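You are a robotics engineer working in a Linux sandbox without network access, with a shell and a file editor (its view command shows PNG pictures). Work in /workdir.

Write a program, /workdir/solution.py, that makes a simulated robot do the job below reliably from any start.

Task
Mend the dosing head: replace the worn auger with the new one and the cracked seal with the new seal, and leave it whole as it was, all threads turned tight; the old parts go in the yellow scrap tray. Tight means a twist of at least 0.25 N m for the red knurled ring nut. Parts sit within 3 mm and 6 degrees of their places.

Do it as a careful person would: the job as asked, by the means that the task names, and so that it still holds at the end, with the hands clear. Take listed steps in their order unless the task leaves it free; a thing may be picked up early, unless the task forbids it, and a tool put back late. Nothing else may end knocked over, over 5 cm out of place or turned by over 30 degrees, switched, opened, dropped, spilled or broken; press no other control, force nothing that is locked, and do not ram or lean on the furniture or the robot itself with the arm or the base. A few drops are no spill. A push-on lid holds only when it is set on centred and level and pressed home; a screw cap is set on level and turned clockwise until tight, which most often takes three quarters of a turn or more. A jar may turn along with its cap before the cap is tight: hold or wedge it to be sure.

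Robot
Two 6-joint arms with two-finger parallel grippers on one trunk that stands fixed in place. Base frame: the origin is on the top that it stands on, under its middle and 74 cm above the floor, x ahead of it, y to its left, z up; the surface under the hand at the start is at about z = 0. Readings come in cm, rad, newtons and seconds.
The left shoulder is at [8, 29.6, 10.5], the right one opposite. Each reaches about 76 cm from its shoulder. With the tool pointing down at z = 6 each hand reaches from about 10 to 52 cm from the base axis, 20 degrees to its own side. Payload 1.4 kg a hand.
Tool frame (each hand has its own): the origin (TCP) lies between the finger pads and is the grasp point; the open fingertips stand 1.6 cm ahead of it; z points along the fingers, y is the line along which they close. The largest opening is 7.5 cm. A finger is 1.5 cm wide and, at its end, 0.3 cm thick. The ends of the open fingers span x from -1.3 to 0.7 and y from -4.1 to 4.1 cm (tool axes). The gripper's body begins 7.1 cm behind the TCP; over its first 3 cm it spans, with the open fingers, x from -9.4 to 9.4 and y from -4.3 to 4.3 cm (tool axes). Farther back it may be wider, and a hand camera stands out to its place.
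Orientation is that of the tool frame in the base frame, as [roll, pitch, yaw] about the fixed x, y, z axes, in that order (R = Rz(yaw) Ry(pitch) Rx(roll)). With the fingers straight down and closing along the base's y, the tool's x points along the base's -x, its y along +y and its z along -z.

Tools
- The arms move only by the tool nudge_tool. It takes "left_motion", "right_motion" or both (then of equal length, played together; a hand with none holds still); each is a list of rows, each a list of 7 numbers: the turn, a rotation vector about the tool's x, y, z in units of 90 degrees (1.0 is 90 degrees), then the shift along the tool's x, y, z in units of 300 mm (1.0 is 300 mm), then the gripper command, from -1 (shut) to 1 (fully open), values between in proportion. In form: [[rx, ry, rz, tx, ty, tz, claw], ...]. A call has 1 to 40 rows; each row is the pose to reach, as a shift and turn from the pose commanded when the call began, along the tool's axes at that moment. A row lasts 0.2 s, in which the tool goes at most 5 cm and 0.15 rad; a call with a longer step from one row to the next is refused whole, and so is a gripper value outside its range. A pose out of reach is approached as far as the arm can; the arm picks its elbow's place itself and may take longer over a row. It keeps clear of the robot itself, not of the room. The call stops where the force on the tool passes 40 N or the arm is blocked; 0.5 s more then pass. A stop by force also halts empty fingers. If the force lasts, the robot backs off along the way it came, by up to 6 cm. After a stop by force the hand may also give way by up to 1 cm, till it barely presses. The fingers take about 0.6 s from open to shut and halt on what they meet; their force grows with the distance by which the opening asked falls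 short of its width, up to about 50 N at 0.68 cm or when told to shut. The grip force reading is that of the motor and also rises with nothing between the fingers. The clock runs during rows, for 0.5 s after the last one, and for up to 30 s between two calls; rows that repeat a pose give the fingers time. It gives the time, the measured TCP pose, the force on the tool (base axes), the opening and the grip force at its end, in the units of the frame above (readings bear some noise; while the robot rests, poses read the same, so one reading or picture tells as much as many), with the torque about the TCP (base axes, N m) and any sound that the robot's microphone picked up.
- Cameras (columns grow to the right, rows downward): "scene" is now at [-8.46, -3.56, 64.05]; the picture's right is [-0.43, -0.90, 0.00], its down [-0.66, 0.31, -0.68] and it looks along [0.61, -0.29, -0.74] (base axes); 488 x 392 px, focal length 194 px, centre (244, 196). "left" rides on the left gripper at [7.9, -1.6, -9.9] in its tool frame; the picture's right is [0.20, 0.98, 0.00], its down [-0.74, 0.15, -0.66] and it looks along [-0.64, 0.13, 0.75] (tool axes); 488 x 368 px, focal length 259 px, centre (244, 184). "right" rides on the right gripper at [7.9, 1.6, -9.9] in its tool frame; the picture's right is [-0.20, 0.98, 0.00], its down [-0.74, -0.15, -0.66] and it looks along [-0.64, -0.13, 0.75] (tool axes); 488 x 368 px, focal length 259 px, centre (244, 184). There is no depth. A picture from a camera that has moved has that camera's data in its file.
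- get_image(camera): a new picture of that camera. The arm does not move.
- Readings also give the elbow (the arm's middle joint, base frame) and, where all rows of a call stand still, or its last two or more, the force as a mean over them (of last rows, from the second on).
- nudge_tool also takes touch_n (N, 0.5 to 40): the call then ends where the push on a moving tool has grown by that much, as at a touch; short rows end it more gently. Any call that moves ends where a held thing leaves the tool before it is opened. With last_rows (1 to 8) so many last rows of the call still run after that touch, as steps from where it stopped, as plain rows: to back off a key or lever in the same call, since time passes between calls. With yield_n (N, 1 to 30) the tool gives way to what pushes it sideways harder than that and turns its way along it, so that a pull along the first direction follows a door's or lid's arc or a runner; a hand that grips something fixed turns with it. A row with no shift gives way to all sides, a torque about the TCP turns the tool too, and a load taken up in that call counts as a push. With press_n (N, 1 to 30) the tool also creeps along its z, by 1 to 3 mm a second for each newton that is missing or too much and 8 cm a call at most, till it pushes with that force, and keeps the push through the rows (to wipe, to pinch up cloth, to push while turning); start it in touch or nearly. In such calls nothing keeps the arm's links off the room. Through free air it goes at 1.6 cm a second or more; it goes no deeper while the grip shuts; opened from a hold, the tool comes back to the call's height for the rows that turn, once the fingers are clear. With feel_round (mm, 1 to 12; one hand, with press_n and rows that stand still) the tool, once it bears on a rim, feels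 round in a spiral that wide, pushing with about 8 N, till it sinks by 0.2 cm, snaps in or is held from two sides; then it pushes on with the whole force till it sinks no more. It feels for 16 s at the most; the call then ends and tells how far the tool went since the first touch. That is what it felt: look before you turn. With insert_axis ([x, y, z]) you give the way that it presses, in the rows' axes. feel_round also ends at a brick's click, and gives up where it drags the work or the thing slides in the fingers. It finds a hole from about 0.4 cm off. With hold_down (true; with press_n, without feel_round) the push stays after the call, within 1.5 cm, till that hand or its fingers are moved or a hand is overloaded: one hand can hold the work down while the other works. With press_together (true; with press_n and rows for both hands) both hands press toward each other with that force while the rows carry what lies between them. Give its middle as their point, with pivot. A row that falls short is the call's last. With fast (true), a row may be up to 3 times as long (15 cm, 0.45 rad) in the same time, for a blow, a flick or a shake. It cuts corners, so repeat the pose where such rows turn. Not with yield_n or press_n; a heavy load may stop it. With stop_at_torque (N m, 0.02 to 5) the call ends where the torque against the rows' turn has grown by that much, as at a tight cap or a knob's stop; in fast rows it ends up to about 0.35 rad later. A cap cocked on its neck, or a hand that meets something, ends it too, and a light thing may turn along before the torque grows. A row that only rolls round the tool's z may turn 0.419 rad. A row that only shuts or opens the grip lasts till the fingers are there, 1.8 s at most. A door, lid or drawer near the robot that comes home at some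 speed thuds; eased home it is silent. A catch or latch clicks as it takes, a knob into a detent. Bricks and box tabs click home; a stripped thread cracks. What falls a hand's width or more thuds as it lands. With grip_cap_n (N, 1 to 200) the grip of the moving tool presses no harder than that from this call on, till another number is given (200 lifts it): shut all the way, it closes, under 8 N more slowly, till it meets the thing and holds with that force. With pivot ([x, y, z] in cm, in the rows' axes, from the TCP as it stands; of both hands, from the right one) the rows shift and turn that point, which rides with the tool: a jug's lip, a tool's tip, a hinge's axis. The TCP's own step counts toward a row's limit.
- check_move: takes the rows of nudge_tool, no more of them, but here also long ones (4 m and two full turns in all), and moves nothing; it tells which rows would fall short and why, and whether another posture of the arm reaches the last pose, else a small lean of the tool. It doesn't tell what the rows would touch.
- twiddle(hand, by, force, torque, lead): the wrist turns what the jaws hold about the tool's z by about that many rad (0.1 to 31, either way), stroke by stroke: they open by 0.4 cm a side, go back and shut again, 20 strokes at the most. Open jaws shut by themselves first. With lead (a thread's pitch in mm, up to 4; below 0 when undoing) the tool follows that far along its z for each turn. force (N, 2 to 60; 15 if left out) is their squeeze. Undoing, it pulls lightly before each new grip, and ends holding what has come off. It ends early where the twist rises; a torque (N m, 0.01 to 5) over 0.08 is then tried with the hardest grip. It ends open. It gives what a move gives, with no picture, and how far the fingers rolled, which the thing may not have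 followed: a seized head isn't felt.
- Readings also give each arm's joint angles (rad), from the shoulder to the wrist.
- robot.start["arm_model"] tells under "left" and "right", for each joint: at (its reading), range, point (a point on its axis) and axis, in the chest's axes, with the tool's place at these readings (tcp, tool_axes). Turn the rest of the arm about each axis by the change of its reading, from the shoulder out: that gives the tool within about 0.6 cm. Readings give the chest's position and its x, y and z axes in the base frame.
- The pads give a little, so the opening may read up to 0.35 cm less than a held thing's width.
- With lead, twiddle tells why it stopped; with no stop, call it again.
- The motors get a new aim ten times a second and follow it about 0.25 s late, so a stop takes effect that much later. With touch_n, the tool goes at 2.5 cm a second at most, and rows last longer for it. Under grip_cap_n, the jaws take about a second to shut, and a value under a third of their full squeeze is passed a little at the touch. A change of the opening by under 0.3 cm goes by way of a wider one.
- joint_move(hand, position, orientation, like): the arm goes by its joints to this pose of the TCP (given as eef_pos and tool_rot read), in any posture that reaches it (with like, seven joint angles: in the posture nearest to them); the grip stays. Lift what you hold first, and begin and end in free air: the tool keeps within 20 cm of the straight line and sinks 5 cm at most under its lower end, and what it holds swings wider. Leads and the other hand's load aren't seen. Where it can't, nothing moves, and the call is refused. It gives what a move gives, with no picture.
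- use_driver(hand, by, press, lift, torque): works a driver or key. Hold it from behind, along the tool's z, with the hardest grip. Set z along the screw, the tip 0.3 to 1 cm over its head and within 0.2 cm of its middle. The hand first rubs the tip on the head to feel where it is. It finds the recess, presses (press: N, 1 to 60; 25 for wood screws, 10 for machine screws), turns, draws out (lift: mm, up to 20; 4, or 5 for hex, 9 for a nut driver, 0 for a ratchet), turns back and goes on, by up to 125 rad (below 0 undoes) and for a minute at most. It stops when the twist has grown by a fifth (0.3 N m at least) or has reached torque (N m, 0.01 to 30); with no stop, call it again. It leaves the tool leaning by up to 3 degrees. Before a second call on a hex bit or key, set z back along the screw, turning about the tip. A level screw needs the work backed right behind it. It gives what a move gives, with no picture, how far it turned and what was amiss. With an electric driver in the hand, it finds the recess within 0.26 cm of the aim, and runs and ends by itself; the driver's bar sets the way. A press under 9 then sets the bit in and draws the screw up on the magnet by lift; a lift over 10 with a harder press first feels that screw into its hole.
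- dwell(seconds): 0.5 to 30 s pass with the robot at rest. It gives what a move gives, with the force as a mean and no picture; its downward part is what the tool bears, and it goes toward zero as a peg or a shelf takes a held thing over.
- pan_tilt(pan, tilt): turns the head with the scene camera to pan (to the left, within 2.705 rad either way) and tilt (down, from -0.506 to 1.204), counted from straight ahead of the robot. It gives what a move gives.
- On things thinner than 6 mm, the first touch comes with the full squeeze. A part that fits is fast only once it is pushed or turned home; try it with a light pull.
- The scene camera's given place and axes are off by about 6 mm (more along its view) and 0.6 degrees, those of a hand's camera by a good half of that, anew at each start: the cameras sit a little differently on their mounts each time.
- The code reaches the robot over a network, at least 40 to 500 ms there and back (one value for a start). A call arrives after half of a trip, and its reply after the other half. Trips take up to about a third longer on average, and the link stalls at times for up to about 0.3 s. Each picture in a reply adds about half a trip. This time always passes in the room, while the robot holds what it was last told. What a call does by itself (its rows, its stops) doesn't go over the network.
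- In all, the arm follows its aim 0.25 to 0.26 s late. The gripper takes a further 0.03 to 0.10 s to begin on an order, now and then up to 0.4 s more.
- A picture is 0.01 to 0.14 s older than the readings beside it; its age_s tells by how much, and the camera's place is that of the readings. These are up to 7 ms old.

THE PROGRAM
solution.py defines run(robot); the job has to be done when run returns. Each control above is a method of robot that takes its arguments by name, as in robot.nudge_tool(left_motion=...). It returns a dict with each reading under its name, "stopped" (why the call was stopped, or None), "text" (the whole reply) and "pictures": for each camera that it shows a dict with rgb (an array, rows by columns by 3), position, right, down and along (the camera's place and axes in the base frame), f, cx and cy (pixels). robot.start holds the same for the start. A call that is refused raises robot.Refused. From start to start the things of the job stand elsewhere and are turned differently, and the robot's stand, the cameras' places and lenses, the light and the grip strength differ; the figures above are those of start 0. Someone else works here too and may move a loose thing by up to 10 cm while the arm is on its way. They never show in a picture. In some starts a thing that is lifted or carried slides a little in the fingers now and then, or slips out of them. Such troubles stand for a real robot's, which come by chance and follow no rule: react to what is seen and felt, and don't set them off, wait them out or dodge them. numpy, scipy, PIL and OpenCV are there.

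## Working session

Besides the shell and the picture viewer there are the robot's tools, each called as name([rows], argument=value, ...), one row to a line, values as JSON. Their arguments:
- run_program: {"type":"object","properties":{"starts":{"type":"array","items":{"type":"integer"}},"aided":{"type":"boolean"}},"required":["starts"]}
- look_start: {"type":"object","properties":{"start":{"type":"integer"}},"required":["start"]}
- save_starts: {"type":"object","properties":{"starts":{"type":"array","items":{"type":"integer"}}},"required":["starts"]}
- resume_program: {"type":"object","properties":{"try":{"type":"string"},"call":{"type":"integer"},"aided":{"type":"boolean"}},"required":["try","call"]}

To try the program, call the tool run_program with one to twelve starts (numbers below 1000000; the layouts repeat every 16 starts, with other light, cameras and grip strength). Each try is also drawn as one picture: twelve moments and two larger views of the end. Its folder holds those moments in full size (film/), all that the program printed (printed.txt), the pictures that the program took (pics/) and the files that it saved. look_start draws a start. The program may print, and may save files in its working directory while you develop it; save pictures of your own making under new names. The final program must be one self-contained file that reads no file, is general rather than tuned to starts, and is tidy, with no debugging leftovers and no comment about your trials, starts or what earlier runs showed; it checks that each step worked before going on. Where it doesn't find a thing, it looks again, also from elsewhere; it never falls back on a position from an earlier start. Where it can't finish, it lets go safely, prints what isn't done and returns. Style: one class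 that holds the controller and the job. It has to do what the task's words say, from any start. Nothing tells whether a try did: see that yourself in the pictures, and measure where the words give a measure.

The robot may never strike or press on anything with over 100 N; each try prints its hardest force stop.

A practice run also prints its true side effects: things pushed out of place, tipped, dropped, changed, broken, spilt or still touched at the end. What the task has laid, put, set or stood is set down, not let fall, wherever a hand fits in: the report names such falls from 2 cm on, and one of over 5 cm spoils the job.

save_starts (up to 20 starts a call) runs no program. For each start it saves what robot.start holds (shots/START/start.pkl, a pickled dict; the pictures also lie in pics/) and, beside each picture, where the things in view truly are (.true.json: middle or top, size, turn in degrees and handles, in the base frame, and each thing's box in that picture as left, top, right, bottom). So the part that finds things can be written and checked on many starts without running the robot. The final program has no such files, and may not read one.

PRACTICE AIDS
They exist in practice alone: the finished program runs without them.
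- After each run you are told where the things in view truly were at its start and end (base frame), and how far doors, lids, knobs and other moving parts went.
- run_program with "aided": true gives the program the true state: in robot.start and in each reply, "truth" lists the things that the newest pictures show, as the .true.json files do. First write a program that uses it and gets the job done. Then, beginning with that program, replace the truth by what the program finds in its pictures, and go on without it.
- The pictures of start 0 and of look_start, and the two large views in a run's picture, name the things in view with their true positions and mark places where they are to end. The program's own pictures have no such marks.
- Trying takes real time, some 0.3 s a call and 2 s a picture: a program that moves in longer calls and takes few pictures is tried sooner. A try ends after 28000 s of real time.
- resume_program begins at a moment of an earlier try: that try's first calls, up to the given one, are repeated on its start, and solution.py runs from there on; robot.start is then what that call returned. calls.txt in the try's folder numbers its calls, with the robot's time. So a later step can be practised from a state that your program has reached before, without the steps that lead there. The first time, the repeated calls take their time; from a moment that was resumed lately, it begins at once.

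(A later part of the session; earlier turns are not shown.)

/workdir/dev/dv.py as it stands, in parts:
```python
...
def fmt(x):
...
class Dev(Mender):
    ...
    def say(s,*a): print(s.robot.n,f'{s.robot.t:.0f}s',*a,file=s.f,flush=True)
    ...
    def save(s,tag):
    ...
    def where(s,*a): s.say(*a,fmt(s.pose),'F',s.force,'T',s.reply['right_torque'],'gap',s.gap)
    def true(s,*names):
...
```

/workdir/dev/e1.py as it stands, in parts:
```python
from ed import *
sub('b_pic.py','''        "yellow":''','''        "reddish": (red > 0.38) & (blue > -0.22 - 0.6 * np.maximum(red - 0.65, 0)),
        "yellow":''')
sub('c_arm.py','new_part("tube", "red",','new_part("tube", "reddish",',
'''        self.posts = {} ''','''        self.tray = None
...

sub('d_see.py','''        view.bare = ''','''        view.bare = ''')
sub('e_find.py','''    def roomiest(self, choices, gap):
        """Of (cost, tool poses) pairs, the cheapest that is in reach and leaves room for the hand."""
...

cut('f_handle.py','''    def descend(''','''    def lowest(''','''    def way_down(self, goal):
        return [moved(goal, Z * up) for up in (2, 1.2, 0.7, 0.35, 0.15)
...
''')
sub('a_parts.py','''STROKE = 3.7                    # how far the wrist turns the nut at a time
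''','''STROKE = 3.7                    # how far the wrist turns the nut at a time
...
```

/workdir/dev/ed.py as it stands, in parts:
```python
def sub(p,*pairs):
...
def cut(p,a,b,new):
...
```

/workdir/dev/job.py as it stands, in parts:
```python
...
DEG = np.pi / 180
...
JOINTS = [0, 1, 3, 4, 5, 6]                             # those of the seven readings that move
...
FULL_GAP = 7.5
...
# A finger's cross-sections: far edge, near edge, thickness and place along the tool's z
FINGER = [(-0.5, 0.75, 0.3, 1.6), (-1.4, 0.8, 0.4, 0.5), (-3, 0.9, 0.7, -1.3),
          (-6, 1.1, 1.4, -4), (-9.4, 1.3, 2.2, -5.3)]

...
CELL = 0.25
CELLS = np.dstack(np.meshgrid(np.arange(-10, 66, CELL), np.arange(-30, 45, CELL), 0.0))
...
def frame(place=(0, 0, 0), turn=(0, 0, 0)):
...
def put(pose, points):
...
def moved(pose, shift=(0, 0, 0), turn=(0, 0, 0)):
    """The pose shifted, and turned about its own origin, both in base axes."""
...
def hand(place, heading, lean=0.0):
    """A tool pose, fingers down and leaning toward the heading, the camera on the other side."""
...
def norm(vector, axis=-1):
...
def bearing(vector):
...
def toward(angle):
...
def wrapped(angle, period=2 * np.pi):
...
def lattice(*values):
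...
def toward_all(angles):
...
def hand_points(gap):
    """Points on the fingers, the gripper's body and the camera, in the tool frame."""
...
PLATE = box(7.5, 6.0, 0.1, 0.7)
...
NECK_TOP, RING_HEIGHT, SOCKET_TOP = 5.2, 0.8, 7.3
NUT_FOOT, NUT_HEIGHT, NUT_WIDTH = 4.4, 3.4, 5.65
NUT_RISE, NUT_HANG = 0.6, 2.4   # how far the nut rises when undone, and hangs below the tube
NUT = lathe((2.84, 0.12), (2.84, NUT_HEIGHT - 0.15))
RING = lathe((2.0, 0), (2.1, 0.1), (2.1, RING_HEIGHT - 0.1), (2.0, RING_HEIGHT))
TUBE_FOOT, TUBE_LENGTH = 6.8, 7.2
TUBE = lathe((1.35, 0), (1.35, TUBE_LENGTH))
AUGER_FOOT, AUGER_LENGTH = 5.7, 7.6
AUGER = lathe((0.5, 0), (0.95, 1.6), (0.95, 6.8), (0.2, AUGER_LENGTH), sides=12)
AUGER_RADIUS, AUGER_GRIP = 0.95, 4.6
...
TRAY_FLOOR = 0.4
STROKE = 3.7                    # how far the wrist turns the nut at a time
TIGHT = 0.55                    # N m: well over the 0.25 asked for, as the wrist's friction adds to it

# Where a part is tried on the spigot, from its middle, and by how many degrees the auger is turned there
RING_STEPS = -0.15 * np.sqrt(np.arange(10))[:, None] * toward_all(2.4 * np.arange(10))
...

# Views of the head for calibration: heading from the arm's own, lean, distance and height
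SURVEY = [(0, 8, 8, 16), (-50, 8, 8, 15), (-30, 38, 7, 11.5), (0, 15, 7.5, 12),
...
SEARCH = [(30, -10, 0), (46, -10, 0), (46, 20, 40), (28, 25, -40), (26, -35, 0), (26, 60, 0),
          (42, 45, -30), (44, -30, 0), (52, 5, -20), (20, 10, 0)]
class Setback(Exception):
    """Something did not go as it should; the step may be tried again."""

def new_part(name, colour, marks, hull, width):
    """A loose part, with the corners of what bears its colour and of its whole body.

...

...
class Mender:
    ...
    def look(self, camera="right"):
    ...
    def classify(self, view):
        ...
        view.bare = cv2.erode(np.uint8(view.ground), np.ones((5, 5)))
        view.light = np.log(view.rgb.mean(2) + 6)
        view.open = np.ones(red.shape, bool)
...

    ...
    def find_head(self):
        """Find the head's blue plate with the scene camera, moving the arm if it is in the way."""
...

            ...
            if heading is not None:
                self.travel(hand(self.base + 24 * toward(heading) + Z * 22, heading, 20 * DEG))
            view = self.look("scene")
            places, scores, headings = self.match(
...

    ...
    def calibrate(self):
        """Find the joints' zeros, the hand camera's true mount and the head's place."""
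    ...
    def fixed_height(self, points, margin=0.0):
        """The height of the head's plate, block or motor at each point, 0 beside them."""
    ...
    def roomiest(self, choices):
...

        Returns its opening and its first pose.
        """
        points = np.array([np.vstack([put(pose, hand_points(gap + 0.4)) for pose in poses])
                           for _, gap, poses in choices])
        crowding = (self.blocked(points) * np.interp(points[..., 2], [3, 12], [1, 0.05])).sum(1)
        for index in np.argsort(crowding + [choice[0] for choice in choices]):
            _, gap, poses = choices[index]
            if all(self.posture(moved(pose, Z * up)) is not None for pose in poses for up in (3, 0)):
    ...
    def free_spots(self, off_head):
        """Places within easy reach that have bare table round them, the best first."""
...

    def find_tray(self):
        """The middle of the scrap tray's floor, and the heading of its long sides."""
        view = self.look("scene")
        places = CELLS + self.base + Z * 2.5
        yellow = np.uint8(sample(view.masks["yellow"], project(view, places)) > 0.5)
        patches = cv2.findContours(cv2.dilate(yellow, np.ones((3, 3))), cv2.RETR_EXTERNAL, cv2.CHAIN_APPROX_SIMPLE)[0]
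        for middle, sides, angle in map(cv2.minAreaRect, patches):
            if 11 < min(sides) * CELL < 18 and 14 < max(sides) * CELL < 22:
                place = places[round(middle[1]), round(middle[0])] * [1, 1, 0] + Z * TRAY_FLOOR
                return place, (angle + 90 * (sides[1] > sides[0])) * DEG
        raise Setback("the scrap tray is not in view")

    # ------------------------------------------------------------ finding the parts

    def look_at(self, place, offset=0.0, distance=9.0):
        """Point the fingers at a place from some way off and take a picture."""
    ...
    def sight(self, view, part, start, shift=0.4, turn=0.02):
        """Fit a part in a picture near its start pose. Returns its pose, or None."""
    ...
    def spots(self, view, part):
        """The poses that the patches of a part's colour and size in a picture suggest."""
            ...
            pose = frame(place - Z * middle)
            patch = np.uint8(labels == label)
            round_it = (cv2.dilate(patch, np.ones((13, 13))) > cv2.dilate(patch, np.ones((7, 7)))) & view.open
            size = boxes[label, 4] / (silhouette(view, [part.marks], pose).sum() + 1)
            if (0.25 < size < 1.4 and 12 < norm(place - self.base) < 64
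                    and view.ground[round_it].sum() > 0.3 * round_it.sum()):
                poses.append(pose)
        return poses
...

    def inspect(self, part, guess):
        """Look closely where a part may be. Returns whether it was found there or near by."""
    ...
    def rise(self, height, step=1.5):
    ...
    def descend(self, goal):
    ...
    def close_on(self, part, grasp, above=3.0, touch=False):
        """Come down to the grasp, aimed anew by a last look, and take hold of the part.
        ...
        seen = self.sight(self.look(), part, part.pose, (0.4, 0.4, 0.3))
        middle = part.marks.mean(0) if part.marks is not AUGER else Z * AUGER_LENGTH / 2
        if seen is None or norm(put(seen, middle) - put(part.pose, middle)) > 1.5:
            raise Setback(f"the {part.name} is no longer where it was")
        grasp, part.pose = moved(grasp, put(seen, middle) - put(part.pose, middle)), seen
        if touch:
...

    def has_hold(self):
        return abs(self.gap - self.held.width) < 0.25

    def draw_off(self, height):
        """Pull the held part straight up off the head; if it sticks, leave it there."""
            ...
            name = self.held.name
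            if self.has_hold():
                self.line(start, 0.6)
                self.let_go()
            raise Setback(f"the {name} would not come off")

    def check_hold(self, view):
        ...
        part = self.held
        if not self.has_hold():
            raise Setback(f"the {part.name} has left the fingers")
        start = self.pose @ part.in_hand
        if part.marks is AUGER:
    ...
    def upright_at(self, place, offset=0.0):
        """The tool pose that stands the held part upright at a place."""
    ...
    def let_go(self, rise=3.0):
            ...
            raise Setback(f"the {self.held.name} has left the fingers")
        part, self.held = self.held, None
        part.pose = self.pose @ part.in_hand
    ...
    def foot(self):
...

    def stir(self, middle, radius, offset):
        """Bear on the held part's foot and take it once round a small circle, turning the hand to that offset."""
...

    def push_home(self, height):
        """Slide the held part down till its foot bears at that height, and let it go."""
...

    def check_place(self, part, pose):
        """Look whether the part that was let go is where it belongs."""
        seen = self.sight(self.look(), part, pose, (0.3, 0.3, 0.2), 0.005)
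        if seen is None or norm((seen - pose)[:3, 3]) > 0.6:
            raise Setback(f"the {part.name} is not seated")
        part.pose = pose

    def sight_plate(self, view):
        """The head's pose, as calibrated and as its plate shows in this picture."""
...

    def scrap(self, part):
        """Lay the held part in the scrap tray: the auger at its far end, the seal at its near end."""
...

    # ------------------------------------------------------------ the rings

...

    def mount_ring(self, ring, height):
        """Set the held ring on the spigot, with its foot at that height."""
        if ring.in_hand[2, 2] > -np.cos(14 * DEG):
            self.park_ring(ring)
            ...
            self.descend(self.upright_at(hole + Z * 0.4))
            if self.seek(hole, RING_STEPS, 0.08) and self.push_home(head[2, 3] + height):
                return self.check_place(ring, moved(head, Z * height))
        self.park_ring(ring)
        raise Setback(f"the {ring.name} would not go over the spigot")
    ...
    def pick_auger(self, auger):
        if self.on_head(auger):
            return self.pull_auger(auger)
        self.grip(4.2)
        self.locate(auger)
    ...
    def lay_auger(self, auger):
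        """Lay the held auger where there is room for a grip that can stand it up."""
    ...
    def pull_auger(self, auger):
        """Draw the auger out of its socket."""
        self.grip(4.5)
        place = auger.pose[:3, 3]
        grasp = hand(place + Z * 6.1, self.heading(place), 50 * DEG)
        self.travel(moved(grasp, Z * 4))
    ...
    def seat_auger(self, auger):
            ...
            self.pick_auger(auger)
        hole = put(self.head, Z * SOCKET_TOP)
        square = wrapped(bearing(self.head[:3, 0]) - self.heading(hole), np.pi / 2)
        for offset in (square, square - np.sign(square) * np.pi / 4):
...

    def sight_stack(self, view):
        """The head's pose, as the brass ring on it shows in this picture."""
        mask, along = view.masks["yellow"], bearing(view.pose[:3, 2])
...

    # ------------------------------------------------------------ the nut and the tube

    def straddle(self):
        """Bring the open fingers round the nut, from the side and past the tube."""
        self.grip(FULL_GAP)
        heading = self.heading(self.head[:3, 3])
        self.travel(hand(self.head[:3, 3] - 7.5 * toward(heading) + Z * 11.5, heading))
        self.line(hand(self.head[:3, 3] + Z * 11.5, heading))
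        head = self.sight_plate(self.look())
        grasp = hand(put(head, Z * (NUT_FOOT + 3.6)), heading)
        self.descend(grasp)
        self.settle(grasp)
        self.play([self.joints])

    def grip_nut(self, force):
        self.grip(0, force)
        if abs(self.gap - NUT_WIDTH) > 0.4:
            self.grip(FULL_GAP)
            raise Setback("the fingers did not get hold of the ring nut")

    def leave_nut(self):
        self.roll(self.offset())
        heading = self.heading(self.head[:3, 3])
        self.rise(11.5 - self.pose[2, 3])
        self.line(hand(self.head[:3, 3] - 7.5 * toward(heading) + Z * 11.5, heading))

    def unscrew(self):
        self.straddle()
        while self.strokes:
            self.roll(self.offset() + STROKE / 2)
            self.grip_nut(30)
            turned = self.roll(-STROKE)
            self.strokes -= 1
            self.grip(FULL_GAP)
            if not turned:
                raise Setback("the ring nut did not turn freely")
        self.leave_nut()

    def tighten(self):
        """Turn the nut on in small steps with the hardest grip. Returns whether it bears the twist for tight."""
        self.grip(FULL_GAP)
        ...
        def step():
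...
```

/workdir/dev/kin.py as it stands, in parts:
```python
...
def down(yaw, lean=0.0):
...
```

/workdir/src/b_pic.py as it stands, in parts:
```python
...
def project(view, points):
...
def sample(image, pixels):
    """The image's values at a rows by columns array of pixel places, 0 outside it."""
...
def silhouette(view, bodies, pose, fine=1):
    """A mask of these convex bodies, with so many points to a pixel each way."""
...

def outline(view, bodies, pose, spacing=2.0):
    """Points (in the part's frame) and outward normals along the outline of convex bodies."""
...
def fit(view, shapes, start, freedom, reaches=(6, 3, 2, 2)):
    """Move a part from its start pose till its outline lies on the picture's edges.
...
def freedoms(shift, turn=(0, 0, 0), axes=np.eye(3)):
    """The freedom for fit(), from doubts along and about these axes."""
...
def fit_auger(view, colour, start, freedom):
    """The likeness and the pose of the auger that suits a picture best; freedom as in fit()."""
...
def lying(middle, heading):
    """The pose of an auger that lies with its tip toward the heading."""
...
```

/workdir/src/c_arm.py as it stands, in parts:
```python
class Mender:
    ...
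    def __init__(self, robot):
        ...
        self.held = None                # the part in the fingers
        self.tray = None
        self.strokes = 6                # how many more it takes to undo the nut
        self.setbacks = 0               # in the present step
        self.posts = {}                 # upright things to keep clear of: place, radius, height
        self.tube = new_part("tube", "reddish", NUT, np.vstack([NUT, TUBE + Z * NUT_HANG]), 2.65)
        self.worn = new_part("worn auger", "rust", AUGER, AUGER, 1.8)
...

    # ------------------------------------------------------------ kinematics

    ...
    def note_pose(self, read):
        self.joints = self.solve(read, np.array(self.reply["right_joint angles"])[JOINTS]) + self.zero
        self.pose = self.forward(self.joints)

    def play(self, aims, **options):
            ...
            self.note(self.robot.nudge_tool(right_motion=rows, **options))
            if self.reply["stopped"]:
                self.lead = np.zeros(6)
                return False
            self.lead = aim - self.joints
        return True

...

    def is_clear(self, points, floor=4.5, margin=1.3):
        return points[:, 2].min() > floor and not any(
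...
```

View /workdir/pics/z.png

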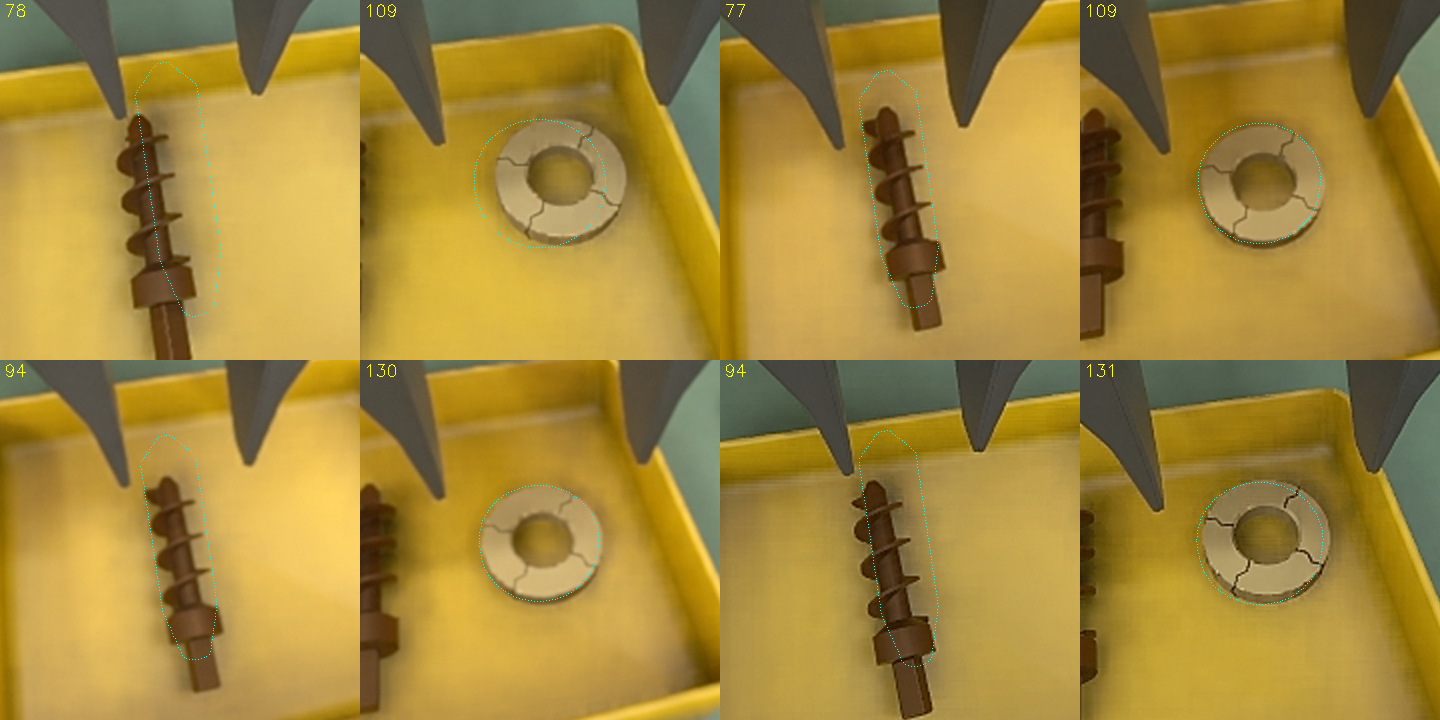

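```bash
cd /workdir/dev; cat > e2.py <<'E'
from ed import *
sub('a_base.py','''FINGER = [(-0.5, 0.75, 0.3, 1.6), (-1.4, 0.8, 0.4, 0.5), (-3, 0.9, 0.7, -1.3),
          (-6, 1.1, 1.4, -4), (-9.4, 1.3, 2.2, -5.3)]''','''FINGER = [(-0.5, 0.75, 0.3, 1.6), (-1.4, 0.8, 0.4, 0.5), (-3, 0.9, 0.7, -1.3),
          (-4.5, 1.0, 1.05, -2.6), (-6, 1.1, 1.4, -4), (-9.4, 1.3, 2.2, -5.3)]''')
cut('a_parts.py','# Where a part is tried','# Views of the head','''# Where a part is tried on the spigot, from its middle, and through which degrees the auger is turned there
RING_STEPS = -0.15 * np.sqrt(np.arange(10))[:, None] * toward_all(2.4 * np.arange(10))
AUGER_STEPS = np.outer((0, 0.3, -0.3), X)
AUGER_SWEEP = np.r_[-45:45:6, 48:-49:-6]

''')
cut('a_parts.py','def new_part',None,'''def new_part(name, colour, marks, hull, width, seat):
    """A loose part, with the corners of what bears its colour and of its whole body.

    width is the fingers' opening on it, and seat the height of its foot on the head. pose is
    where it was last seen; in_hand is its pose in the tool frame while it is held.
    """
    return SimpleNamespace(name=name, colour=colour, marks=marks, hull=hull, width=width, seat=seat,
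                           pose=None, in_hand=None)


def middle_of(part, pose):
    return put(pose, Z * part.marks[:, 2].max() / 2)
''')
cut('c_arm.py','        self.tray = None\n','        self.strokes','')
cut('c_arm.py','        self.tube = new_part','    # ------------------------------------------------------------ kinematics','''        self.tube = new_part("tube", "reddish", NUT, np.vstack([NUT, TUBE + Z * NUT_HANG]), 2.65, NUT_FOOT + NUT_RISE)
        self.worn = new_part("worn auger", "rust", AUGER, AUGER, 1.8, AUGER_FOOT)
        self.auger = new_part("new auger", "steel", AUGER, AUGER, 1.8, AUGER_FOOT)
        self.brass = new_part("brass ring", "yellow", RING, RING, 4.04, NECK_TOP + RING_HEIGHT)
        self.cracked = new_part("cracked seal", "tan", RING, RING, 4.04, NECK_TOP)
        self.seal = new_part("new seal", "blue", RING, RING, 4.04, NECK_TOP)

''')
sub('c_arm.py','''        self.joints = self.solve(read, np.array(self.reply["right_joint angles"])[JOINTS]) + self.zero
''','''        rough = np.array(self.reply["right_joint angles"])[JOINTS]
        fine = self.solve(read, rough)
        self.joints = (rough if fine is None else fine) + self.zero
''','''            if self.reply["stopped"]:
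                self.lead = np.zeros(6)
                return False
            self.lead = aim - self.joints
''','''            self.lead = np.zeros(6) if self.reply["stopped"] else aim - self.joints
            self.check_fingers()
            if self.reply["stopped"]:
                return False
''')
sub('d_see.py','''        view.light = ''','''        view.ground |= view.masks["yellow"] & ~view.masks["rust"] & ~view.masks["tan"]     # the tray
        view.light = ''')
sub('e_find.py','''        points = np.array([np.vstack([put(pose, hand_points(gap + 0.4)) for pose in poses])
                           for _, gap, poses in choices])
''','''        points = np.array([np.vstack([put(pose, hand_points(gap + 0.4 + 0.3 * self.setbacks)) for pose in poses])
                           for _, gap, poses in choices])
''','''        for index in np.argsort(crowding + [choice[0] for choice in choices]):
''','''        variety = 0.4 * self.setbacks * np.random.default_rng(self.setbacks).random(len(choices))
        for index in np.argsort(crowding + variety + [choice[0] for choice in choices]):
''','''        Returns its opening and its first pose.
''','''        Returns its opening and its first pose. After setbacks it asks for more room and varies.
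''','''            patch = np.uint8(labels == label)
            round_it = (cv2.dilate(patch, np.ones((13, 13))) > cv2.dilate(patch, np.ones((7, 7)))) & view.open
''','''''','''            if (0.25 < size < 1.4 and 12 < norm(place - self.base) < 64
                    and view.ground[round_it].sum() > 0.3 * round_it.sum()):
''','''            if (0.25 < size < 1.4 and 12 < norm(place - self.base) < 64
                    and share_round(view, labels == label, view.ground, 3) > 0.3):
''')
sub('b_pic.py','''def outline(''','''def share_round(view, patch, mask, width):
    """How much of a band round a patch, as far as the hand leaves it open, lies in a mask."""
    inner, outer = (cv2.dilate(np.uint8(patch), np.ones((size, size))) for size in (2 * width + 1, 4 * width + 1))
    band = (outer > inner) & view.open
    return mask[band].sum() / (band.sum() + 1)


def outline(''')
cut('e_find.py','    def inspect(',None,'''    def guesses(self, part):
        """Where a part may be: where it was last, where the pictures suggest, then all over the table."""
        if part.pose is not None:
            yield part.pose
        for view in self.views[:-15:-1]:
            yield from self.spots(view, part)
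        for reach, heading, offset in SEARCH:
            yield from self.spots(self.look_at(self.base + reach * toward(heading * DEG), offset * DEG, 17), part)
            if heading < -30:
                yield from self.spots(self.look("scene"), part)

    def locate(self, part):
        """Look closely wherever a part may be, till it is found. Returns the picture that shows it."""
        tried = []
        for first in self.guesses(part):
            pending = [first]
            while pending:
                guess = pending.pop()
                place = middle_of(part, guess)
                if any(norm(place - other) < 3 for other in tried):
                    continue
                tried.append(place)
                view = self.look_at(place, (0, 35, -35)[self.setbacks % 3] * DEG)
                pending += self.spots(view, part)
                for start in [guess] + [pose for pose in pending if norm(middle_of(part, pose) - place) < 4]:
                    pose = self.sight(view, part, start, (0.6, 0.6, 0.2))
                    if pose is not None:
                        part.pose = pose
                        return view
        raise Setback(f"the {part.name} was not found")

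    def fit_plate(self, view):
        seen = fit(view, [([PLATE], view.masks["plate"], view.masks["table"])], self.head,
                   freedoms(0.2, 0.006), (5, 3, 2, 2))
        return seen.pose if seen.points > 40 else self.head

    def sight_plate(self, view):
        """The head's pose, as calibrated and as its plate shows in this picture."""
        return moved(self.head, (self.fit_plate(view) - self.head)[:3, 3] * [0.6, 0.6, 1])

    def sight_stack(self, view):
        """The head's pose, as the brass ring on it shows in this picture."""
        mask, along = view.masks["yellow"], bearing(view.pose[:3, 2])
        seen = fit(view, [([RING + Z * self.brass.seat], mask, ~mask)], self.head,
                   freedoms((0.06, 0.3, 0.3), 0.001, frame(turn=along * Z)[:3, :3]), (12, 6, 3, 2, 2))
        return seen.pose if seen.points > 30 else self.head

    def on_head(self, part):
        return part.pose is not None and norm((part.pose - self.head)[:2, 3]) < 1.2 and part.pose[2, 2] > 0.9

    def seated(self, part):
        return self.head @ frame(Z * part.seat)
''')
cut('f_handle.py','    def sight_plate(','    def scrap(','')
cut('f_handle.py','\n    def sight_stack(',None,'')
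sub('f_handle.py','''        middle = part.marks.mean(0) if part.marks is not AUGER else Z * AUGER_LENGTH / 2
        if seen is None or norm(put(seen, middle) - put(part.pose, middle)) > 1.5:
''','''        if seen is None or norm(middle_of(part, seen) - middle_of(part, part.pose)) > 1.5:
''','''put(seen, middle) - put(part.pose, middle)), seen''','''middle_of(part, seen) - middle_of(part, part.pose)), seen''',
'''    def has_hold(self):
        return abs(self.gap - self.held.width) < 0.25
''','''    def check_fingers(self):
        """If the part has left the fingers, note where it may have fallen."""
        part = self.held
        if part is None or (self.gap > 0.3 and self.reply["right_finger_force"] > 5):
            return
        self.held, part.pose = None, self.pose @ part.in_hand
        place = middle_of(part, part.pose) * [1, 1, 0]
        place += Z * self.fixed_height(place)
        if self.on_head(part):
            part.pose = self.seated(part)
        else:
            part.pose = lying(place + Z * AUGER_RADIUS, 0) if part.marks is AUGER else frame(place)
        raise Setback(f"the {part.name} has slipped out of the fingers")
''','''            if self.has_hold():
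                self.line(start, 0.6)
                self.let_go()
''','''            self.line(start, 0.6)
            self.let_go()
''','''        if not self.has_hold():
            raise Setback(f"the {part.name} has left the fingers")
''','','''        if not self.has_hold():
            raise Setback(f"the {self.held.name} has left the fingers")
        part, self.held''','''        part, self.held''',
'''    def check_place(self, part, pose):
        """Look whether the part that was let go is where it belongs."""
        seen = self.sight(self.look(), part, pose, (0.3, 0.3, 0.2), 0.005)
        if seen is None or norm((seen - pose)[:3, 3]) > 0.6:
            raise Setback(f"the {part.name} is not seated")
        part.pose = pose

''','',
'''    def mount_ring(self, ring, height):
        """Set the held ring on the spigot, with its foot at that height."""
''','''    def mount_ring(self, ring):
        """Set the held ring on the spigot, and look whether it sits there."""
''','''            if self.seek(hole, RING_STEPS, 0.08) and self.push_home(head[2, 3] + height):
                return self.check_place(ring, moved(head, Z * height))
''','''            if self.seek(hole, RING_STEPS, 0.08, (0, 0)) and self.push_home(head[2, 3] + ring.seat):
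                seat = moved(head, Z * ring.seat)
                seen = self.sight(self.look(), ring, seat, (0.3, 0.3, 0.2), 0.005)
                if seen is None or norm((seen - seat)[:3, 3]) > 0.6:
                    raise Setback(f"the {ring.name} is not seated")
                ring.pose = self.seated(ring)
                return
''','''        if self.on_head(auger):
            return self.pull_auger(auger)
''','''        if self.on_head(auger) and (self.setbacks % 2 == 0 or self.stands(auger)):
            return self.pull_auger(auger)
''','''        place = auger.pose[:3, 3]
        grasp = hand(place + Z * 6.1''','''        auger.pose = self.seated(auger)
        place = auger.pose[:3, 3]
        grasp = hand(place + Z * 6.1''')
cut('f_handle.py','    def stir(','    def push_home(','''    def stir(self, middle, radius, offset, force):
        """Bear on the held part's foot and take it once round a small circle, turning the hand to that offset."""
        turns = np.linspace(self.offset(self.held.in_hand[:3, 3]), offset, 9)
        steps = np.vstack([radius * toward_all(np.arange(8) * np.pi / 4), np.zeros(3)])
        self.bear([self.upright_at(middle + step, turn) for step, turn in zip(steps, turns)], force)

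    def land(self, place, offset):
        """Set the held part's foot on a place, from just over it."""
        if self.foot()[2] < place[2] + 0.2:
            self.line(self.upright_at(place + Z * 0.9, offset), 0.6)
        self.settle(self.upright_at(place + Z * 0.4, offset), self.held.in_hand[:3, 3], (0.1, 0.1, 0.25))
        self.through([self.upright_at(place + Z * up, offset) for up in (0.25, 0.1, -0.05, -0.15)], free=False)

    def seek(self, hole, steps, radius, sweep):
        """Try the held part's foot at these steps from a hole, till it sinks in. Returns whether it did.

        The steps are counted along the hand's heading and across it. At each, the foot is stirred
        within that radius while the hand sweeps through these offsets; where the foot gives, it is
        rocked there with more force.
        """
        for place in put(frame(hole, (self.heading(hole) + sweep[0]) * Z), steps):
            self.land(place, sweep[0])
            for before, after in zip(sweep, sweep[1:]):
                level = self.foot()[2]
                self.stir(np.r_[(0.4 * place + 0.6 * self.foot())[:2], level - 0.1], radius, after, 2.5)
                while self.foot()[2] < min(level - 0.1, hole[2]):
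                    level = self.foot()[2]
                    if level < hole[2] - 0.55:
                        return True
                    self.stir(self.foot() - Z * 0.1, 0.08, before, 5)
                    before, after = after, before
                if self.foot()[2] < hole[2] - 0.55:
                    return True
        self.rise(2)
        return False

''')
cut('f_handle.py','    def scrap(','    # ------------------------------------------------------------ the rings','''    def in_tray(self, part, view):
        """Whether a picture shows the part near its pose, with the tray's yellow all round it."""
        pose = self.sight(view, part, part.pose)
        return pose is not None and share_round(view, silhouette(view, [part.marks], pose), view.masks["yellow"], 5) > 0.6

    def scrap(self, part):
        """Lay the held part in the scrap tray: the auger at its far end, the seal at its near end."""
        middle, length = self.find_tray()
        along = toward(length) * np.sign(toward(length) @ (middle - self.base))
        spot = middle + along * (3.5 if part.marks is AUGER else -2.2)
        across = self.heading(spot) + wrapped(length + np.pi / 2 - self.heading(spot), np.pi)
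        for heading, lean in lattice((across, self.heading(spot)), (-20, -10) if part.marks is AUGER else [0]):
            goal = hand(spot, heading, lean * DEG)
            hull = put(goal @ part.in_hand, part.hull)
            lowest = min(hull[:, 2].min(), self.lowest(goal, 0))
            shift = spot - (hull.min(0) + hull.max(0)) / 2
            goal = moved(goal, [*shift[:2], spot[2] - lowest])
            if self.posture(goal) is not None and self.posture(moved(goal, Z * 5)) is not None:
                break
        self.travel(moved(goal, Z * 5))
        view = self.look()
        round_it = project(view, spot + 3 * toward_all(np.arange(36) * 10 * DEG))[None]
        if sample(view.masks["table"], round_it).sum() > 2:
            raise Setback("the scrap tray is no longer where it was")
        self.touch_down(goal, 2.5)
        self.let_go(5)
        if not self.in_tray(part, self.look()):
            raise Setback(f"the {part.name} is not in the scrap tray")

''')
cut('e_find.py','    def find_tray(','    # ------------------------------------------------------------ finding','''    def find_tray(self):
        """The middle of the scrap tray's floor, and the heading of its long sides."""
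        if self.setbacks:
            self.stand_off()
        view = self.look("scene")
        places = CELLS + self.base + Z * 2.5
        yellow = np.uint8(sample(view.masks["yellow"], project(view, places)) > 0.5)
        patches = cv2.findContours(cv2.dilate(yellow, np.ones((3, 3))), cv2.RETR_EXTERNAL, cv2.CHAIN_APPROX_SIMPLE)[0]
        for middle, sides, angle in map(cv2.minAreaRect, patches):
            if 11 < min(sides) * CELL < 18 and 14 < max(sides) * CELL < 22:
                place = places[round(middle[1]), round(middle[0])] * [1, 1, 0] + Z * TRAY_FLOOR
                return place, (angle + 90 * (sides[1] > sides[0])) * DEG
        raise Setback("the scrap tray is not in view")

''')
sub('c_arm.py','''    def is_clear(''','''    def stand_off(self, heading=-30 * DEG):
        """Take the hand up and aside, out of the scene camera's way."""
        self.travel(hand(self.base + 24 * toward(heading) + Z * 22, heading, 20 * DEG))

    def is_clear(''')
sub('d_see.py','''                self.travel(hand(self.base + 24 * toward(heading) + Z * 22, heading, 20 * DEG))
''','''                self.stand_off(heading)
''')
cut('f_handle.py','''        hole = put(self.head, Z * SOCKET_TOP)
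        square''',None,'''        hole, sweep = put(self.head, Z * SOCKET_TOP), AUGER_SWEEP * DEG * (-1) ** self.setbacks
        self.travel(self.upright_at(hole + Z * 3, sweep[0]))
        self.descend(self.upright_at(hole + Z * 0.6, sweep[0]))
        head = self.sight_stack(self.look())
        if not (self.seek(put(head, Z * SOCKET_TOP), AUGER_STEPS, 0.25, sweep)
                and self.push_home(head[2, 3] + auger.seat)):
            self.lay_auger(auger)
            raise Setback(f"the {auger.name} would not go into the socket")
        self.posts["head"] = self.head[:3, 3], 2.4, AUGER_FOOT + AUGER_LENGTH
        if not self.stands(auger):
            raise Setback(f"the {auger.name} does not stand in the socket")

    def stands(self, auger):
        """Look whether the auger stands on the head."""
        view = self.look_at(self.head[:3, 3] + Z * 11.5)
        return fit_auger(view, auger.colour, self.seated(auger), freedoms((0.2, 0.2, 0.4))[:, :3])[0] > 0.12
''')
open('/workdir/src/g_job.py','w').write('''
    # ------------------------------------------------------------ the nut and the tube

    def beside_nut(self):
        heading = self.heading(self.head[:3, 3])
        return hand(self.head[:3, 3] - 7.5 * toward(heading) + Z * 11.5, heading)

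    def nut_rise(self):
        """Look from beside the nut how far it stands above its height when tight."""
        view = self.look()
        head, mask = self.fit_plate(view), view.masks["reddish"] & view.open
        seen = fit(view, [([NUT + Z * NUT_FOOT], mask, ~mask & view.open)], head,
                   freedoms((0.02, 0.02, 0.6), 0.002), (12, 6, 3, 2, 2))
        return (seen.pose - head)[2, 3] if seen.points > 20 else np.inf

    def straddle(self):
        """Bring the open fingers round the nut, from beside it and past the tube."""
        heading = self.heading(self.head[:3, 3])
        self.line(hand(self.head[:3, 3] + Z * 11.5, heading))
        head = self.sight_plate(self.look())
        grasp = hand(put(head, Z * (NUT_FOOT + 3.6)), heading)
        self.descend(grasp)
        self.settle(grasp)
        self.play([self.joints])

    def grip_nut(self, force):
        self.grip(0, force)
        if abs(self.gap - NUT_WIDTH) > 0.4:
            self.grip(FULL_GAP)
            raise Setback("the fingers did not get hold of the ring nut")

    def leave_nut(self):
        self.roll(self.offset())
        self.rise(11.5 - self.pose[2, 3])
        self.line(self.beside_nut())

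    def unscrew(self):
        self.grip(FULL_GAP)
        self.travel(self.beside_nut())
        self.straddle()
        while self.strokes:
            self.roll(self.offset() + STROKE / 2)
            self.grip_nut(30)
            turned = self.roll(-STROKE)
            self.strokes -= 1
            self.grip(FULL_GAP)
            if not turned:
                raise Setback("the ring nut did not turn freely")
        self.leave_nut()

    def tighten(self):
        """Turn the nut on in small steps with the hardest grip. Returns whether it bears the twist for tight."""
        self.grip(FULL_GAP)
        self.roll(self.offset())
        self.grip_nut(200)
        for _ in range(20):
            self.roll(0.02)
            if self.reply["right_torque"][2] > TIGHT:
                return True
        return False

    def screw_down(self):
        """Run the nut down with a light grip that may slip, tighten it, and look whether it is down."""
        self.straddle()
        for _ in range(14):
            self.roll(self.offset() - STROKE / 2)
            self.grip_nut(10)
            self.strokes = min(self.strokes + 1, STROKES)
            tight = not self.roll(STROKE, 0.16, stop_at_torque=0.15) and self.tighten()
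            self.grip(FULL_GAP)
            if tight:
                break
        self.leave_nut()
        if not tight or self.nut_rise() > 0.25:
            raise Setback("the ring nut did not come down tight")

    def pick_tube(self, tube):
        """Take the tube, with the nut hanging from its flange."""
        mounted = self.on_head(tube)
        if mounted:
            tube.pose = self.seated(tube)
            if self.strokes:
                self.unscrew()
        self.grip(tube.width + 2.4)
        if not mounted:
            self.locate(tube)
        place, drop = tube.pose[:3, 3], (NUT_HANG - NUT_RISE) * mounted
        self.close_on(tube, hand(place + Z * (drop + 5.9), self.heading(place), 30 * DEG), 4)
        tube.in_hand = tube.in_hand @ frame(Z * (drop - NUT_HANG))
        self.strokes = 2 * mounted      # in case the nut still catches
        self.draw_off(9.8 if mounted else 5.5)
        self.strokes = 0
        self.posts["head"] = self.head[:3, 3], 2.4, AUGER_FOOT + AUGER_LENGTH
        self.check_hold(self.look())

    def park_tube(self, tube):
        """Stand the tube where it is not in the way of the hand at the head."""
        behind = self.head[:3, 3] - 10 * toward(self.heading(self.head[:3, 3]))
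        spot = min(self.free_spots(15), key=lambda spot: norm(spot - behind) < 13)
        goal = self.upright_at(spot)
        self.travel(moved(goal, Z * 2))
        self.line(moved(goal, Z * (1 - NUT_HANG)), 0.6)
        self.touch_down(moved(goal, -Z * NUT_HANG), 1.5)
        self.let_go(5)
        tube.pose = frame(spot)
        self.posts[tube.name] = spot, 3.0, TUBE_LENGTH

    def mount_tube(self, tube):
        """Lower the held tube over the auger till it stands on the brass ring, and screw the nut down."""
        goal = self.upright_at(put(self.head, Z * (TUBE_FOOT - NUT_HANG)))
        above = moved(goal, Z * (AUGER_FOOT + AUGER_LENGTH + 0.4 - TUBE_FOOT))
        self.travel(moved(above, Z * NUT_HANG))
        self.descend(above)
        self.settle(above, put(tube.in_hand, Z * NUT_HANG))
        self.line(moved(goal, -0.5 * Z), 0.4, free=False, touch_n=9)
        if (self.pose - goal)[2, 3] > 0.9:
            self.line(above, 1.2)
            self.park_tube(tube)
            raise Setback("the tube would not go down over the auger")
        self.posts["head"] = self.head[:3, 3], 3.2, TUBE_FOOT + TUBE_LENGTH
        self.let_go(4)
        self.grip(FULL_GAP)
        self.travel(self.beside_nut())
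        if self.nut_rise() > NUT_RISE + 0.4:
            raise Setback("the ring nut does not sit on its thread")
        self.screw_down()

    # ------------------------------------------------------------ the job

    def survey(self):
        self.find_head()
        self.calibrate()
        for part in (self.tube, self.worn, self.brass, self.cracked):
            part.pose = self.seated(part)

    def carry(self, part, pick, place):
        """Pick a part, unless it is in the fingers already, and place it."""
        if self.held is not part:
            pick(part)
        place(part)

    def discard(self, part, pick):
        """Carry an old part to the scrap tray, unless a try before has left it there."""
        if self.held is part or self.on_head(part) or not self.in_tray(part, self.locate(part)):
            self.carry(part, pick, self.scrap)

    def withdraw(self):
        """Put down what is still in the fingers, and take the hand away."""
        part = self.held
        if part is self.tube:
            self.park_tube(part)
        elif part is not None:
            (self.lay_auger if part.marks is AUGER else self.park_ring)(part)
        self.stand_off()

    def attempt(self, name, step, *details):
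        """Try a step till it works; after a setback the hand first gets into free air."""
        for self.setbacks in range(TRIES):
            try:
                if self.setbacks:
                    if self.held is None:
                        self.grip(self.gap + 1.4)
                    self.rise(3)
                step(*details)
                return True
            except (Setback, self.robot.Refused) as trouble:
                print(f"Trying to {name}: {trouble}")
        return False

    def steps(self):
        return [
            ("find the dosing head", self.survey),
            ("take off the ring nut and the tube", self.carry, self.tube, self.pick_tube, self.park_tube),
            ("scrap the worn auger", self.discard, self.worn, self.pick_auger),
            ("take off the brass ring", self.carry, self.brass, self.pick_ring, self.park_ring),
            ("scrap the cracked seal", self.discard, self.cracked, self.pick_ring),
            ("fit the new seal", self.carry, self.seal, self.pick_ring, self.mount_ring),
            ("put the brass ring back", self.carry, self.brass, self.pick_ring, self.mount_ring),
            ("fit the new auger", self.carry, self.auger, self.pick_auger, self.seat_auger),
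            ("put the tube back and turn the ring nut tight", self.carry, self.tube, self.pick_tube, self.mount_tube),
        ]

    def mend(self):
        steps = self.steps()
        while steps and self.attempt(*steps[0]):
            del steps[0]
        if not self.attempt("take the hand clear", self.withdraw):
            steps.append(["take the hand clear"])
        print("Not done: " + "; ".join(step[0] for step in steps) if steps else "The dosing head is mended.")


def run(robot):
    Mender(robot).mend()
''')
sub('a_parts.py','''STROKE = 3.7                    # how far the wrist turns the nut at a time
''','''STROKE, STROKES = 3.7, 6        # how far the wrist turns the nut at a time, and how often to undo it
''','''# Where a part is tried''','''TRIES = 8                       # for each step of the job

# Where a part is tried''','''adds to it

TRIES''','''adds to it
TRIES''')
sub('c_arm.py','self.strokes = 6      ','self.strokes = STROKES')
E
python e2.py; sh build.sh; cat > drv.py <<'E'
import sys, traceback
from dv import *
import job
class D(Dev):
    TRACE=('sight_plate','sight_stack','roomiest','nut_rise','stands','in_tray')
    PEEK=False
    def grip(s,gap,force=200):
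        super().grip(gap,force)
        if gap==0 and force==200: s.where('grip')
    def roll(s,angle,*a,**k):
        o=s.offset(); r=super().roll(angle,*a,**k)
        if abs(angle)==0.02: s.say('fine %.3f'%(o-s.offset()),s.reply['right_torque'])
        if not r: s.say('roll %.2f of %.2f'%(o-s.offset(),angle),'z %.2f'%s.pose[2,3],'T',s.reply['right_torque'],s.gap,(s.reply['stopped'] or '')[:90])
        return r
    def bear(s,poses,*a):
        super().bear(poses,*a); h=s.head[:3,3]
        s.say('bear',*a,s.foot()-h,'off %.0f'%(s.offset(s.held.in_hand[:3,3])/DEG),'F',s.force)
    def land(s,*a):
        super().land(*a); s.say('land',s.foot()-s.head[:3,3])
        if s.PEEK: s.look(); s.true(s.held.name[:6])
    def check_hold(s,v):
        a=s.held.in_hand; r=super().check_hold(v); s.say('hold',r,fmt(a),'->',fmt(s.held.in_hand)); return r
    def touch_down(s,goal,slack):
        n=s.robot.n
        try: super().touch_down(goal,slack)
        finally: s.say('touch',s.robot.n-n,(s.pose-goal)[:3,3],'F',s.force,'T',s.reply['right_torque'])
    def let_go(s,*a):
        s.where('let go',s.held.name); super().let_go(*a)
    def relink(m):
        for p in (m.worn,m.auger): p.marks=p.hull=AUGER
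        return m
    def attempt(s,name,step,*details):
        def f(*d):
            try: step(*d)
            except Exception as e:
                s.say('SETBACK',type(e).__name__,e,[f.name for f in traceback.extract_tb(sys.exc_info()[2])][2:]); raise
        r=super().attempt(name,f,*details); s.stage=getattr(s,'stage',0)+1
        if s.stage==1: s.say('head',fmt(s.head))
        if r: s.save(str(s.stage))
        return r
    def steps(s): return super().steps()[s.first:s.last]
    def go(s,first=0,last=99,tries=5):
        job.TRIES=tries; s.first,s.last,s.stage=first,last,first
        try: s.mend()
        except Exception:
            t=traceback.format_exc(); s.say(t[-900:]); print(t[-300:]); s.look()
E
python -c "import drv"; sed -n 8,50p ../src/a_parts.py | grep -n -A6 STROKE,; grep -n "has_hold\|check_place\|inspect" job.py
```

```text
15:STROKE, STROKES = 3.7, 6        # how far the wrist turns the nut at a time, and how often to undo it
16-TIGHT = 0.55                    # N m: well over the 0.25 asked for, as the wrist's friction adds to it
17-TRIES = 8                       # for each step of the job
18-
19-# Where a part is tried on the spigot, from its middle, and through which degrees the auger is turned there
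20-RING_STEPS = -0.15 * np.sqrt(np.arange(10))[:, None] * toward_all(2.4 * np.arange(10))
21-AUGER_STEPS = np.outer((0, 0.3, -0.3), X)
```

run_program(starts=[26,44,48,45], aided=true)

```text
start 26: the program ran to its end; ended at 738 s after 347 calls; force stops 0; side effects: none; picture: runs/037_start26/film.png
truly, at the start (base frame, cm): new seal middle [49.5, -18.1, 0.4], turned 31.0 degrees; dosing tube middle [33.6, -20.2, 10.4], turned -45.0 degrees; new auger middle [53.5, -38.2, 1.0], turned -53.0 degrees; red knurled ring nut middle [33.6, -20.2, 6.1], turned -45.0 degrees; yellow scrap tray top [18.7, -4.6, 0.4], turned -45.0 degrees; nail brush middle [38.9, 29.0, 1.7], turned -53.0 degrees; auger holder middle [49.7, -35.5, 1.3], turned -53.0 degrees; torch middle [26.2, 38.9, 2.2], turned -31.0 degrees; leaflet middle [59.5, -3.2, 13.3], turned -37.0 degrees; yellow scrap tray middle [18.7, -4.6, 1.8], turned -45.0 degrees
truly, at the end (base frame, cm): dosing tube middle [33.6, -20.2, 10.4], turned -55.0 degrees; red knurled ring nut middle [33.6, -20.2, 6.1], turned 82.0 degrees; worn auger middle [17.4, -2.8, 1.4], turned -44.0 degrees; cracked seal middle [21.7, -6.4, 0.8], turned -17.0 degrees; yellow scrap tray top [18.7, -4.6, 0.4], turned -45.0 degrees; nail brush middle [38.9, 29.0, 1.7], turned -53.0 degrees; torch middle [26.2, 38.9, 2.2], turned -31.0 degrees; auger holder middle [49.6, -35.4, 1.3], turned -53.0 degrees; leaflet middle [59.5, -3.2, 13.3], turned -37.0 degrees; yellow scrap tray middle [18.7, -4.6, 1.8], turned -45.0 degrees
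The dosing head is mended.

start 44: the program ran to its end; ended at 228 s after 137 calls; force stops 0; side effects: none; picture: runs/037_start44/film.png
truly, at the start (base frame, cm): new seal middle [48.1, -41.9, 0.4], turned 60.0 degrees; dosing tube middle [33.6, -20.2, 10.4], turned -45.0 degrees; new auger middle [31.5, -26.0, 1.8], turned -145.0 degrees; red knurled ring nut middle [33.6, -20.2, 6.1], turned -45.0 degrees; yellow scrap tray top [18.7, -4.6, 0.4], turned -45.0 degrees; nail brush middle [38.9, 29.0, 1.7], turned -53.0 degrees; auger holder middle [49.5, -28.3, 1.3], turned -45.0 degrees; torch middle [26.2, 38.9, 2.2], turned -31.0 degrees; leaflet middle [60.9, -6.5, 13.3], turned -49.0 degrees; yellow scrap tray middle [18.7, -4.6, 1.8], turned -45.0 degrees
truly, at the end (base frame, cm): new seal middle [48.1, -41.9, 0.4], turned 60.0 degrees; dosing tube middle [33.6, -20.1, 10.4], turned -71.0 degrees; new auger middle [31.5, -26.0, 1.8], turned -145.0 degrees; red knurled ring nut middle [33.6, -20.2, 6.7], turned 49.0 degrees; yellow scrap tray top [18.7, -4.6, 0.4], turned -45.0 degrees; nail brush middle [38.9, 29.0, 1.7], turned -53.0 degrees; torch middle [26.2, 38.9, 2.2], turned -31.0 degrees; auger holder middle [49.5, -28.3, 1.3], turned -45.0 degrees; yellow scrap tray middle [18.7, -4.6, 1.8], turned -45.0 degrees; leaflet middle [60.9, -6.5, 13.3], turned -49.0 degrees
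Trying to take off the ring nut and the tube: the tube would not come off
Trying to take off the ring nut and the tube: the ring nut did not turn freely
Trying to take off the ring nut and the tube: the tube would not come off
Trying to take off the ring nut and the tube: the tube would not come off
Trying to take off the ring nut and the tube: the tube would not come off
Not done: take off the ring nut and the tube; scrap the worn auger; take off the brass ring; scrap the cracked seal; fit the new seal; put the brass ring back; fit the new auger; put the tube back and turn the ring nut tight

start 48: the program ran to its end; ended at 684 s after 362 calls; force stops 0; side effects: none; picture: runs/037_start48/film.png
truly, at the start (base frame, cm): new seal middle [29.8, -34.7, 0.4], turned -44.0 degrees; dosing tube middle [40.7, -27.2, 10.4], turned -45.0 degrees; new auger middle [60.9, -37.2, 0.9], turned 84.0 degrees; red knurled ring nut middle [40.7, -27.2, 6.1], turned -45.0 degrees; yellow scrap tray top [25.8, -11.7, 0.4], turned -45.0 degrees; nail brush middle [46.0, 21.9, 1.7], turned -53.0 degrees; torch middle [33.2, 31.8, 2.2], turned -31.0 degrees; yellow scrap tray middle [25.8, -11.7, 1.8], turned -45.0 degrees; auger holder middle [52.8, -35.2, 1.3], turned -27.0 degrees
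truly, at the end (base frame, cm): dosing tube middle [40.7, -27.3, 10.4], turned -58.0 degrees; red knurled ring nut middle [40.7, -27.2, 6.1], turned 87.0 degrees; worn auger middle [29.6, -14.9, 1.4], turned -45.0 degrees; cracked seal middle [25.5, -10.1, 0.8], turned -4.0 degrees; yellow scrap tray top [25.8, -11.7, 0.4], turned -45.0 degrees; nail brush middle [46.0, 21.9, 1.7], turned -53.0 degrees; torch middle [33.2, 31.8, 2.2], turned -31.0 degrees; auger holder middle [52.8, -35.2, 1.3], turned -27.0 degrees; yellow scrap tray middle [25.8, -11.7, 1.8], turned -45.0 degrees; leaflet middle [63.6, -16.9, 13.3], turned -52.0 degrees
Trying to scrap the worn auger: the worn auger is not in the scrap tray
Trying to fit the new auger: the hand met something on its way down (the hand fell short)
Trying to fit the new auger: the hand met something on its way down (the hand fell short)
The dosing head is mended.

start 45: the program ran to its end; ended at 630 s after 372 calls; force stops 0; side effects: none; picture: runs/037_start45/film.png
truly, at the start (base frame, cm): new seal middle [32.2, -37.9, 0.4], turned 27.0 degrees; dosing tube middle [33.6, -20.2, 10.4], turned -45.0 degrees; new auger middle [44.8, -37.2, 1.0], turned 135.0 degrees; red knurled ring nut middle [33.6, -20.2, 6.1], turned -45.0 degrees; yellow scrap tray top [18.7, -4.6, 0.4], turned -45.0 degrees; nail brush middle [38.9, 29.0, 1.7], turned -53.0 degrees; auger holder middle [49.5, -28.3, 1.3], turned -45.0 degrees; torch middle [26.2, 38.9, 2.2], turned -31.0 degrees; leaflet middle [55.1, -5.7, 13.3], turned -30.0 degrees; yellow scrap tray middle [18.7, -4.6, 1.8], turned -45.0 degrees
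truly, at the end (base frame, cm): dosing tube middle [33.6, -20.2, 10.4], turned -52.0 degrees; red knurled ring nut middle [33.6, -20.2, 6.1], turned -176.0 degrees; worn auger middle [18.0, -2.7, 1.4], turned -47.0 degrees; cracked seal middle [22.4, -6.4, 0.8], turned -34.0 degrees; yellow scrap tray top [18.7, -4.6, 0.4], turned -45.0 degrees; nail brush middle [38.9, 29.0, 1.7], turned -53.0 degrees; torch middle [26.2, 38.9, 2.2], turned -31.0 degrees; leaflet middle [55.1, -5.7, 13.3], turned -30.0 degrees; auger holder middle [49.5, -28.3, 1.3], turned -45.0 degrees; yellow scrap tray middle [18.7, -4.6, 1.8], turned -45.0 degrees
Trying to take off the ring nut and the tube: the tube would not come off
Trying to scrap the worn auger: the worn auger is not in the scrap tray
The dosing head is mended.
```

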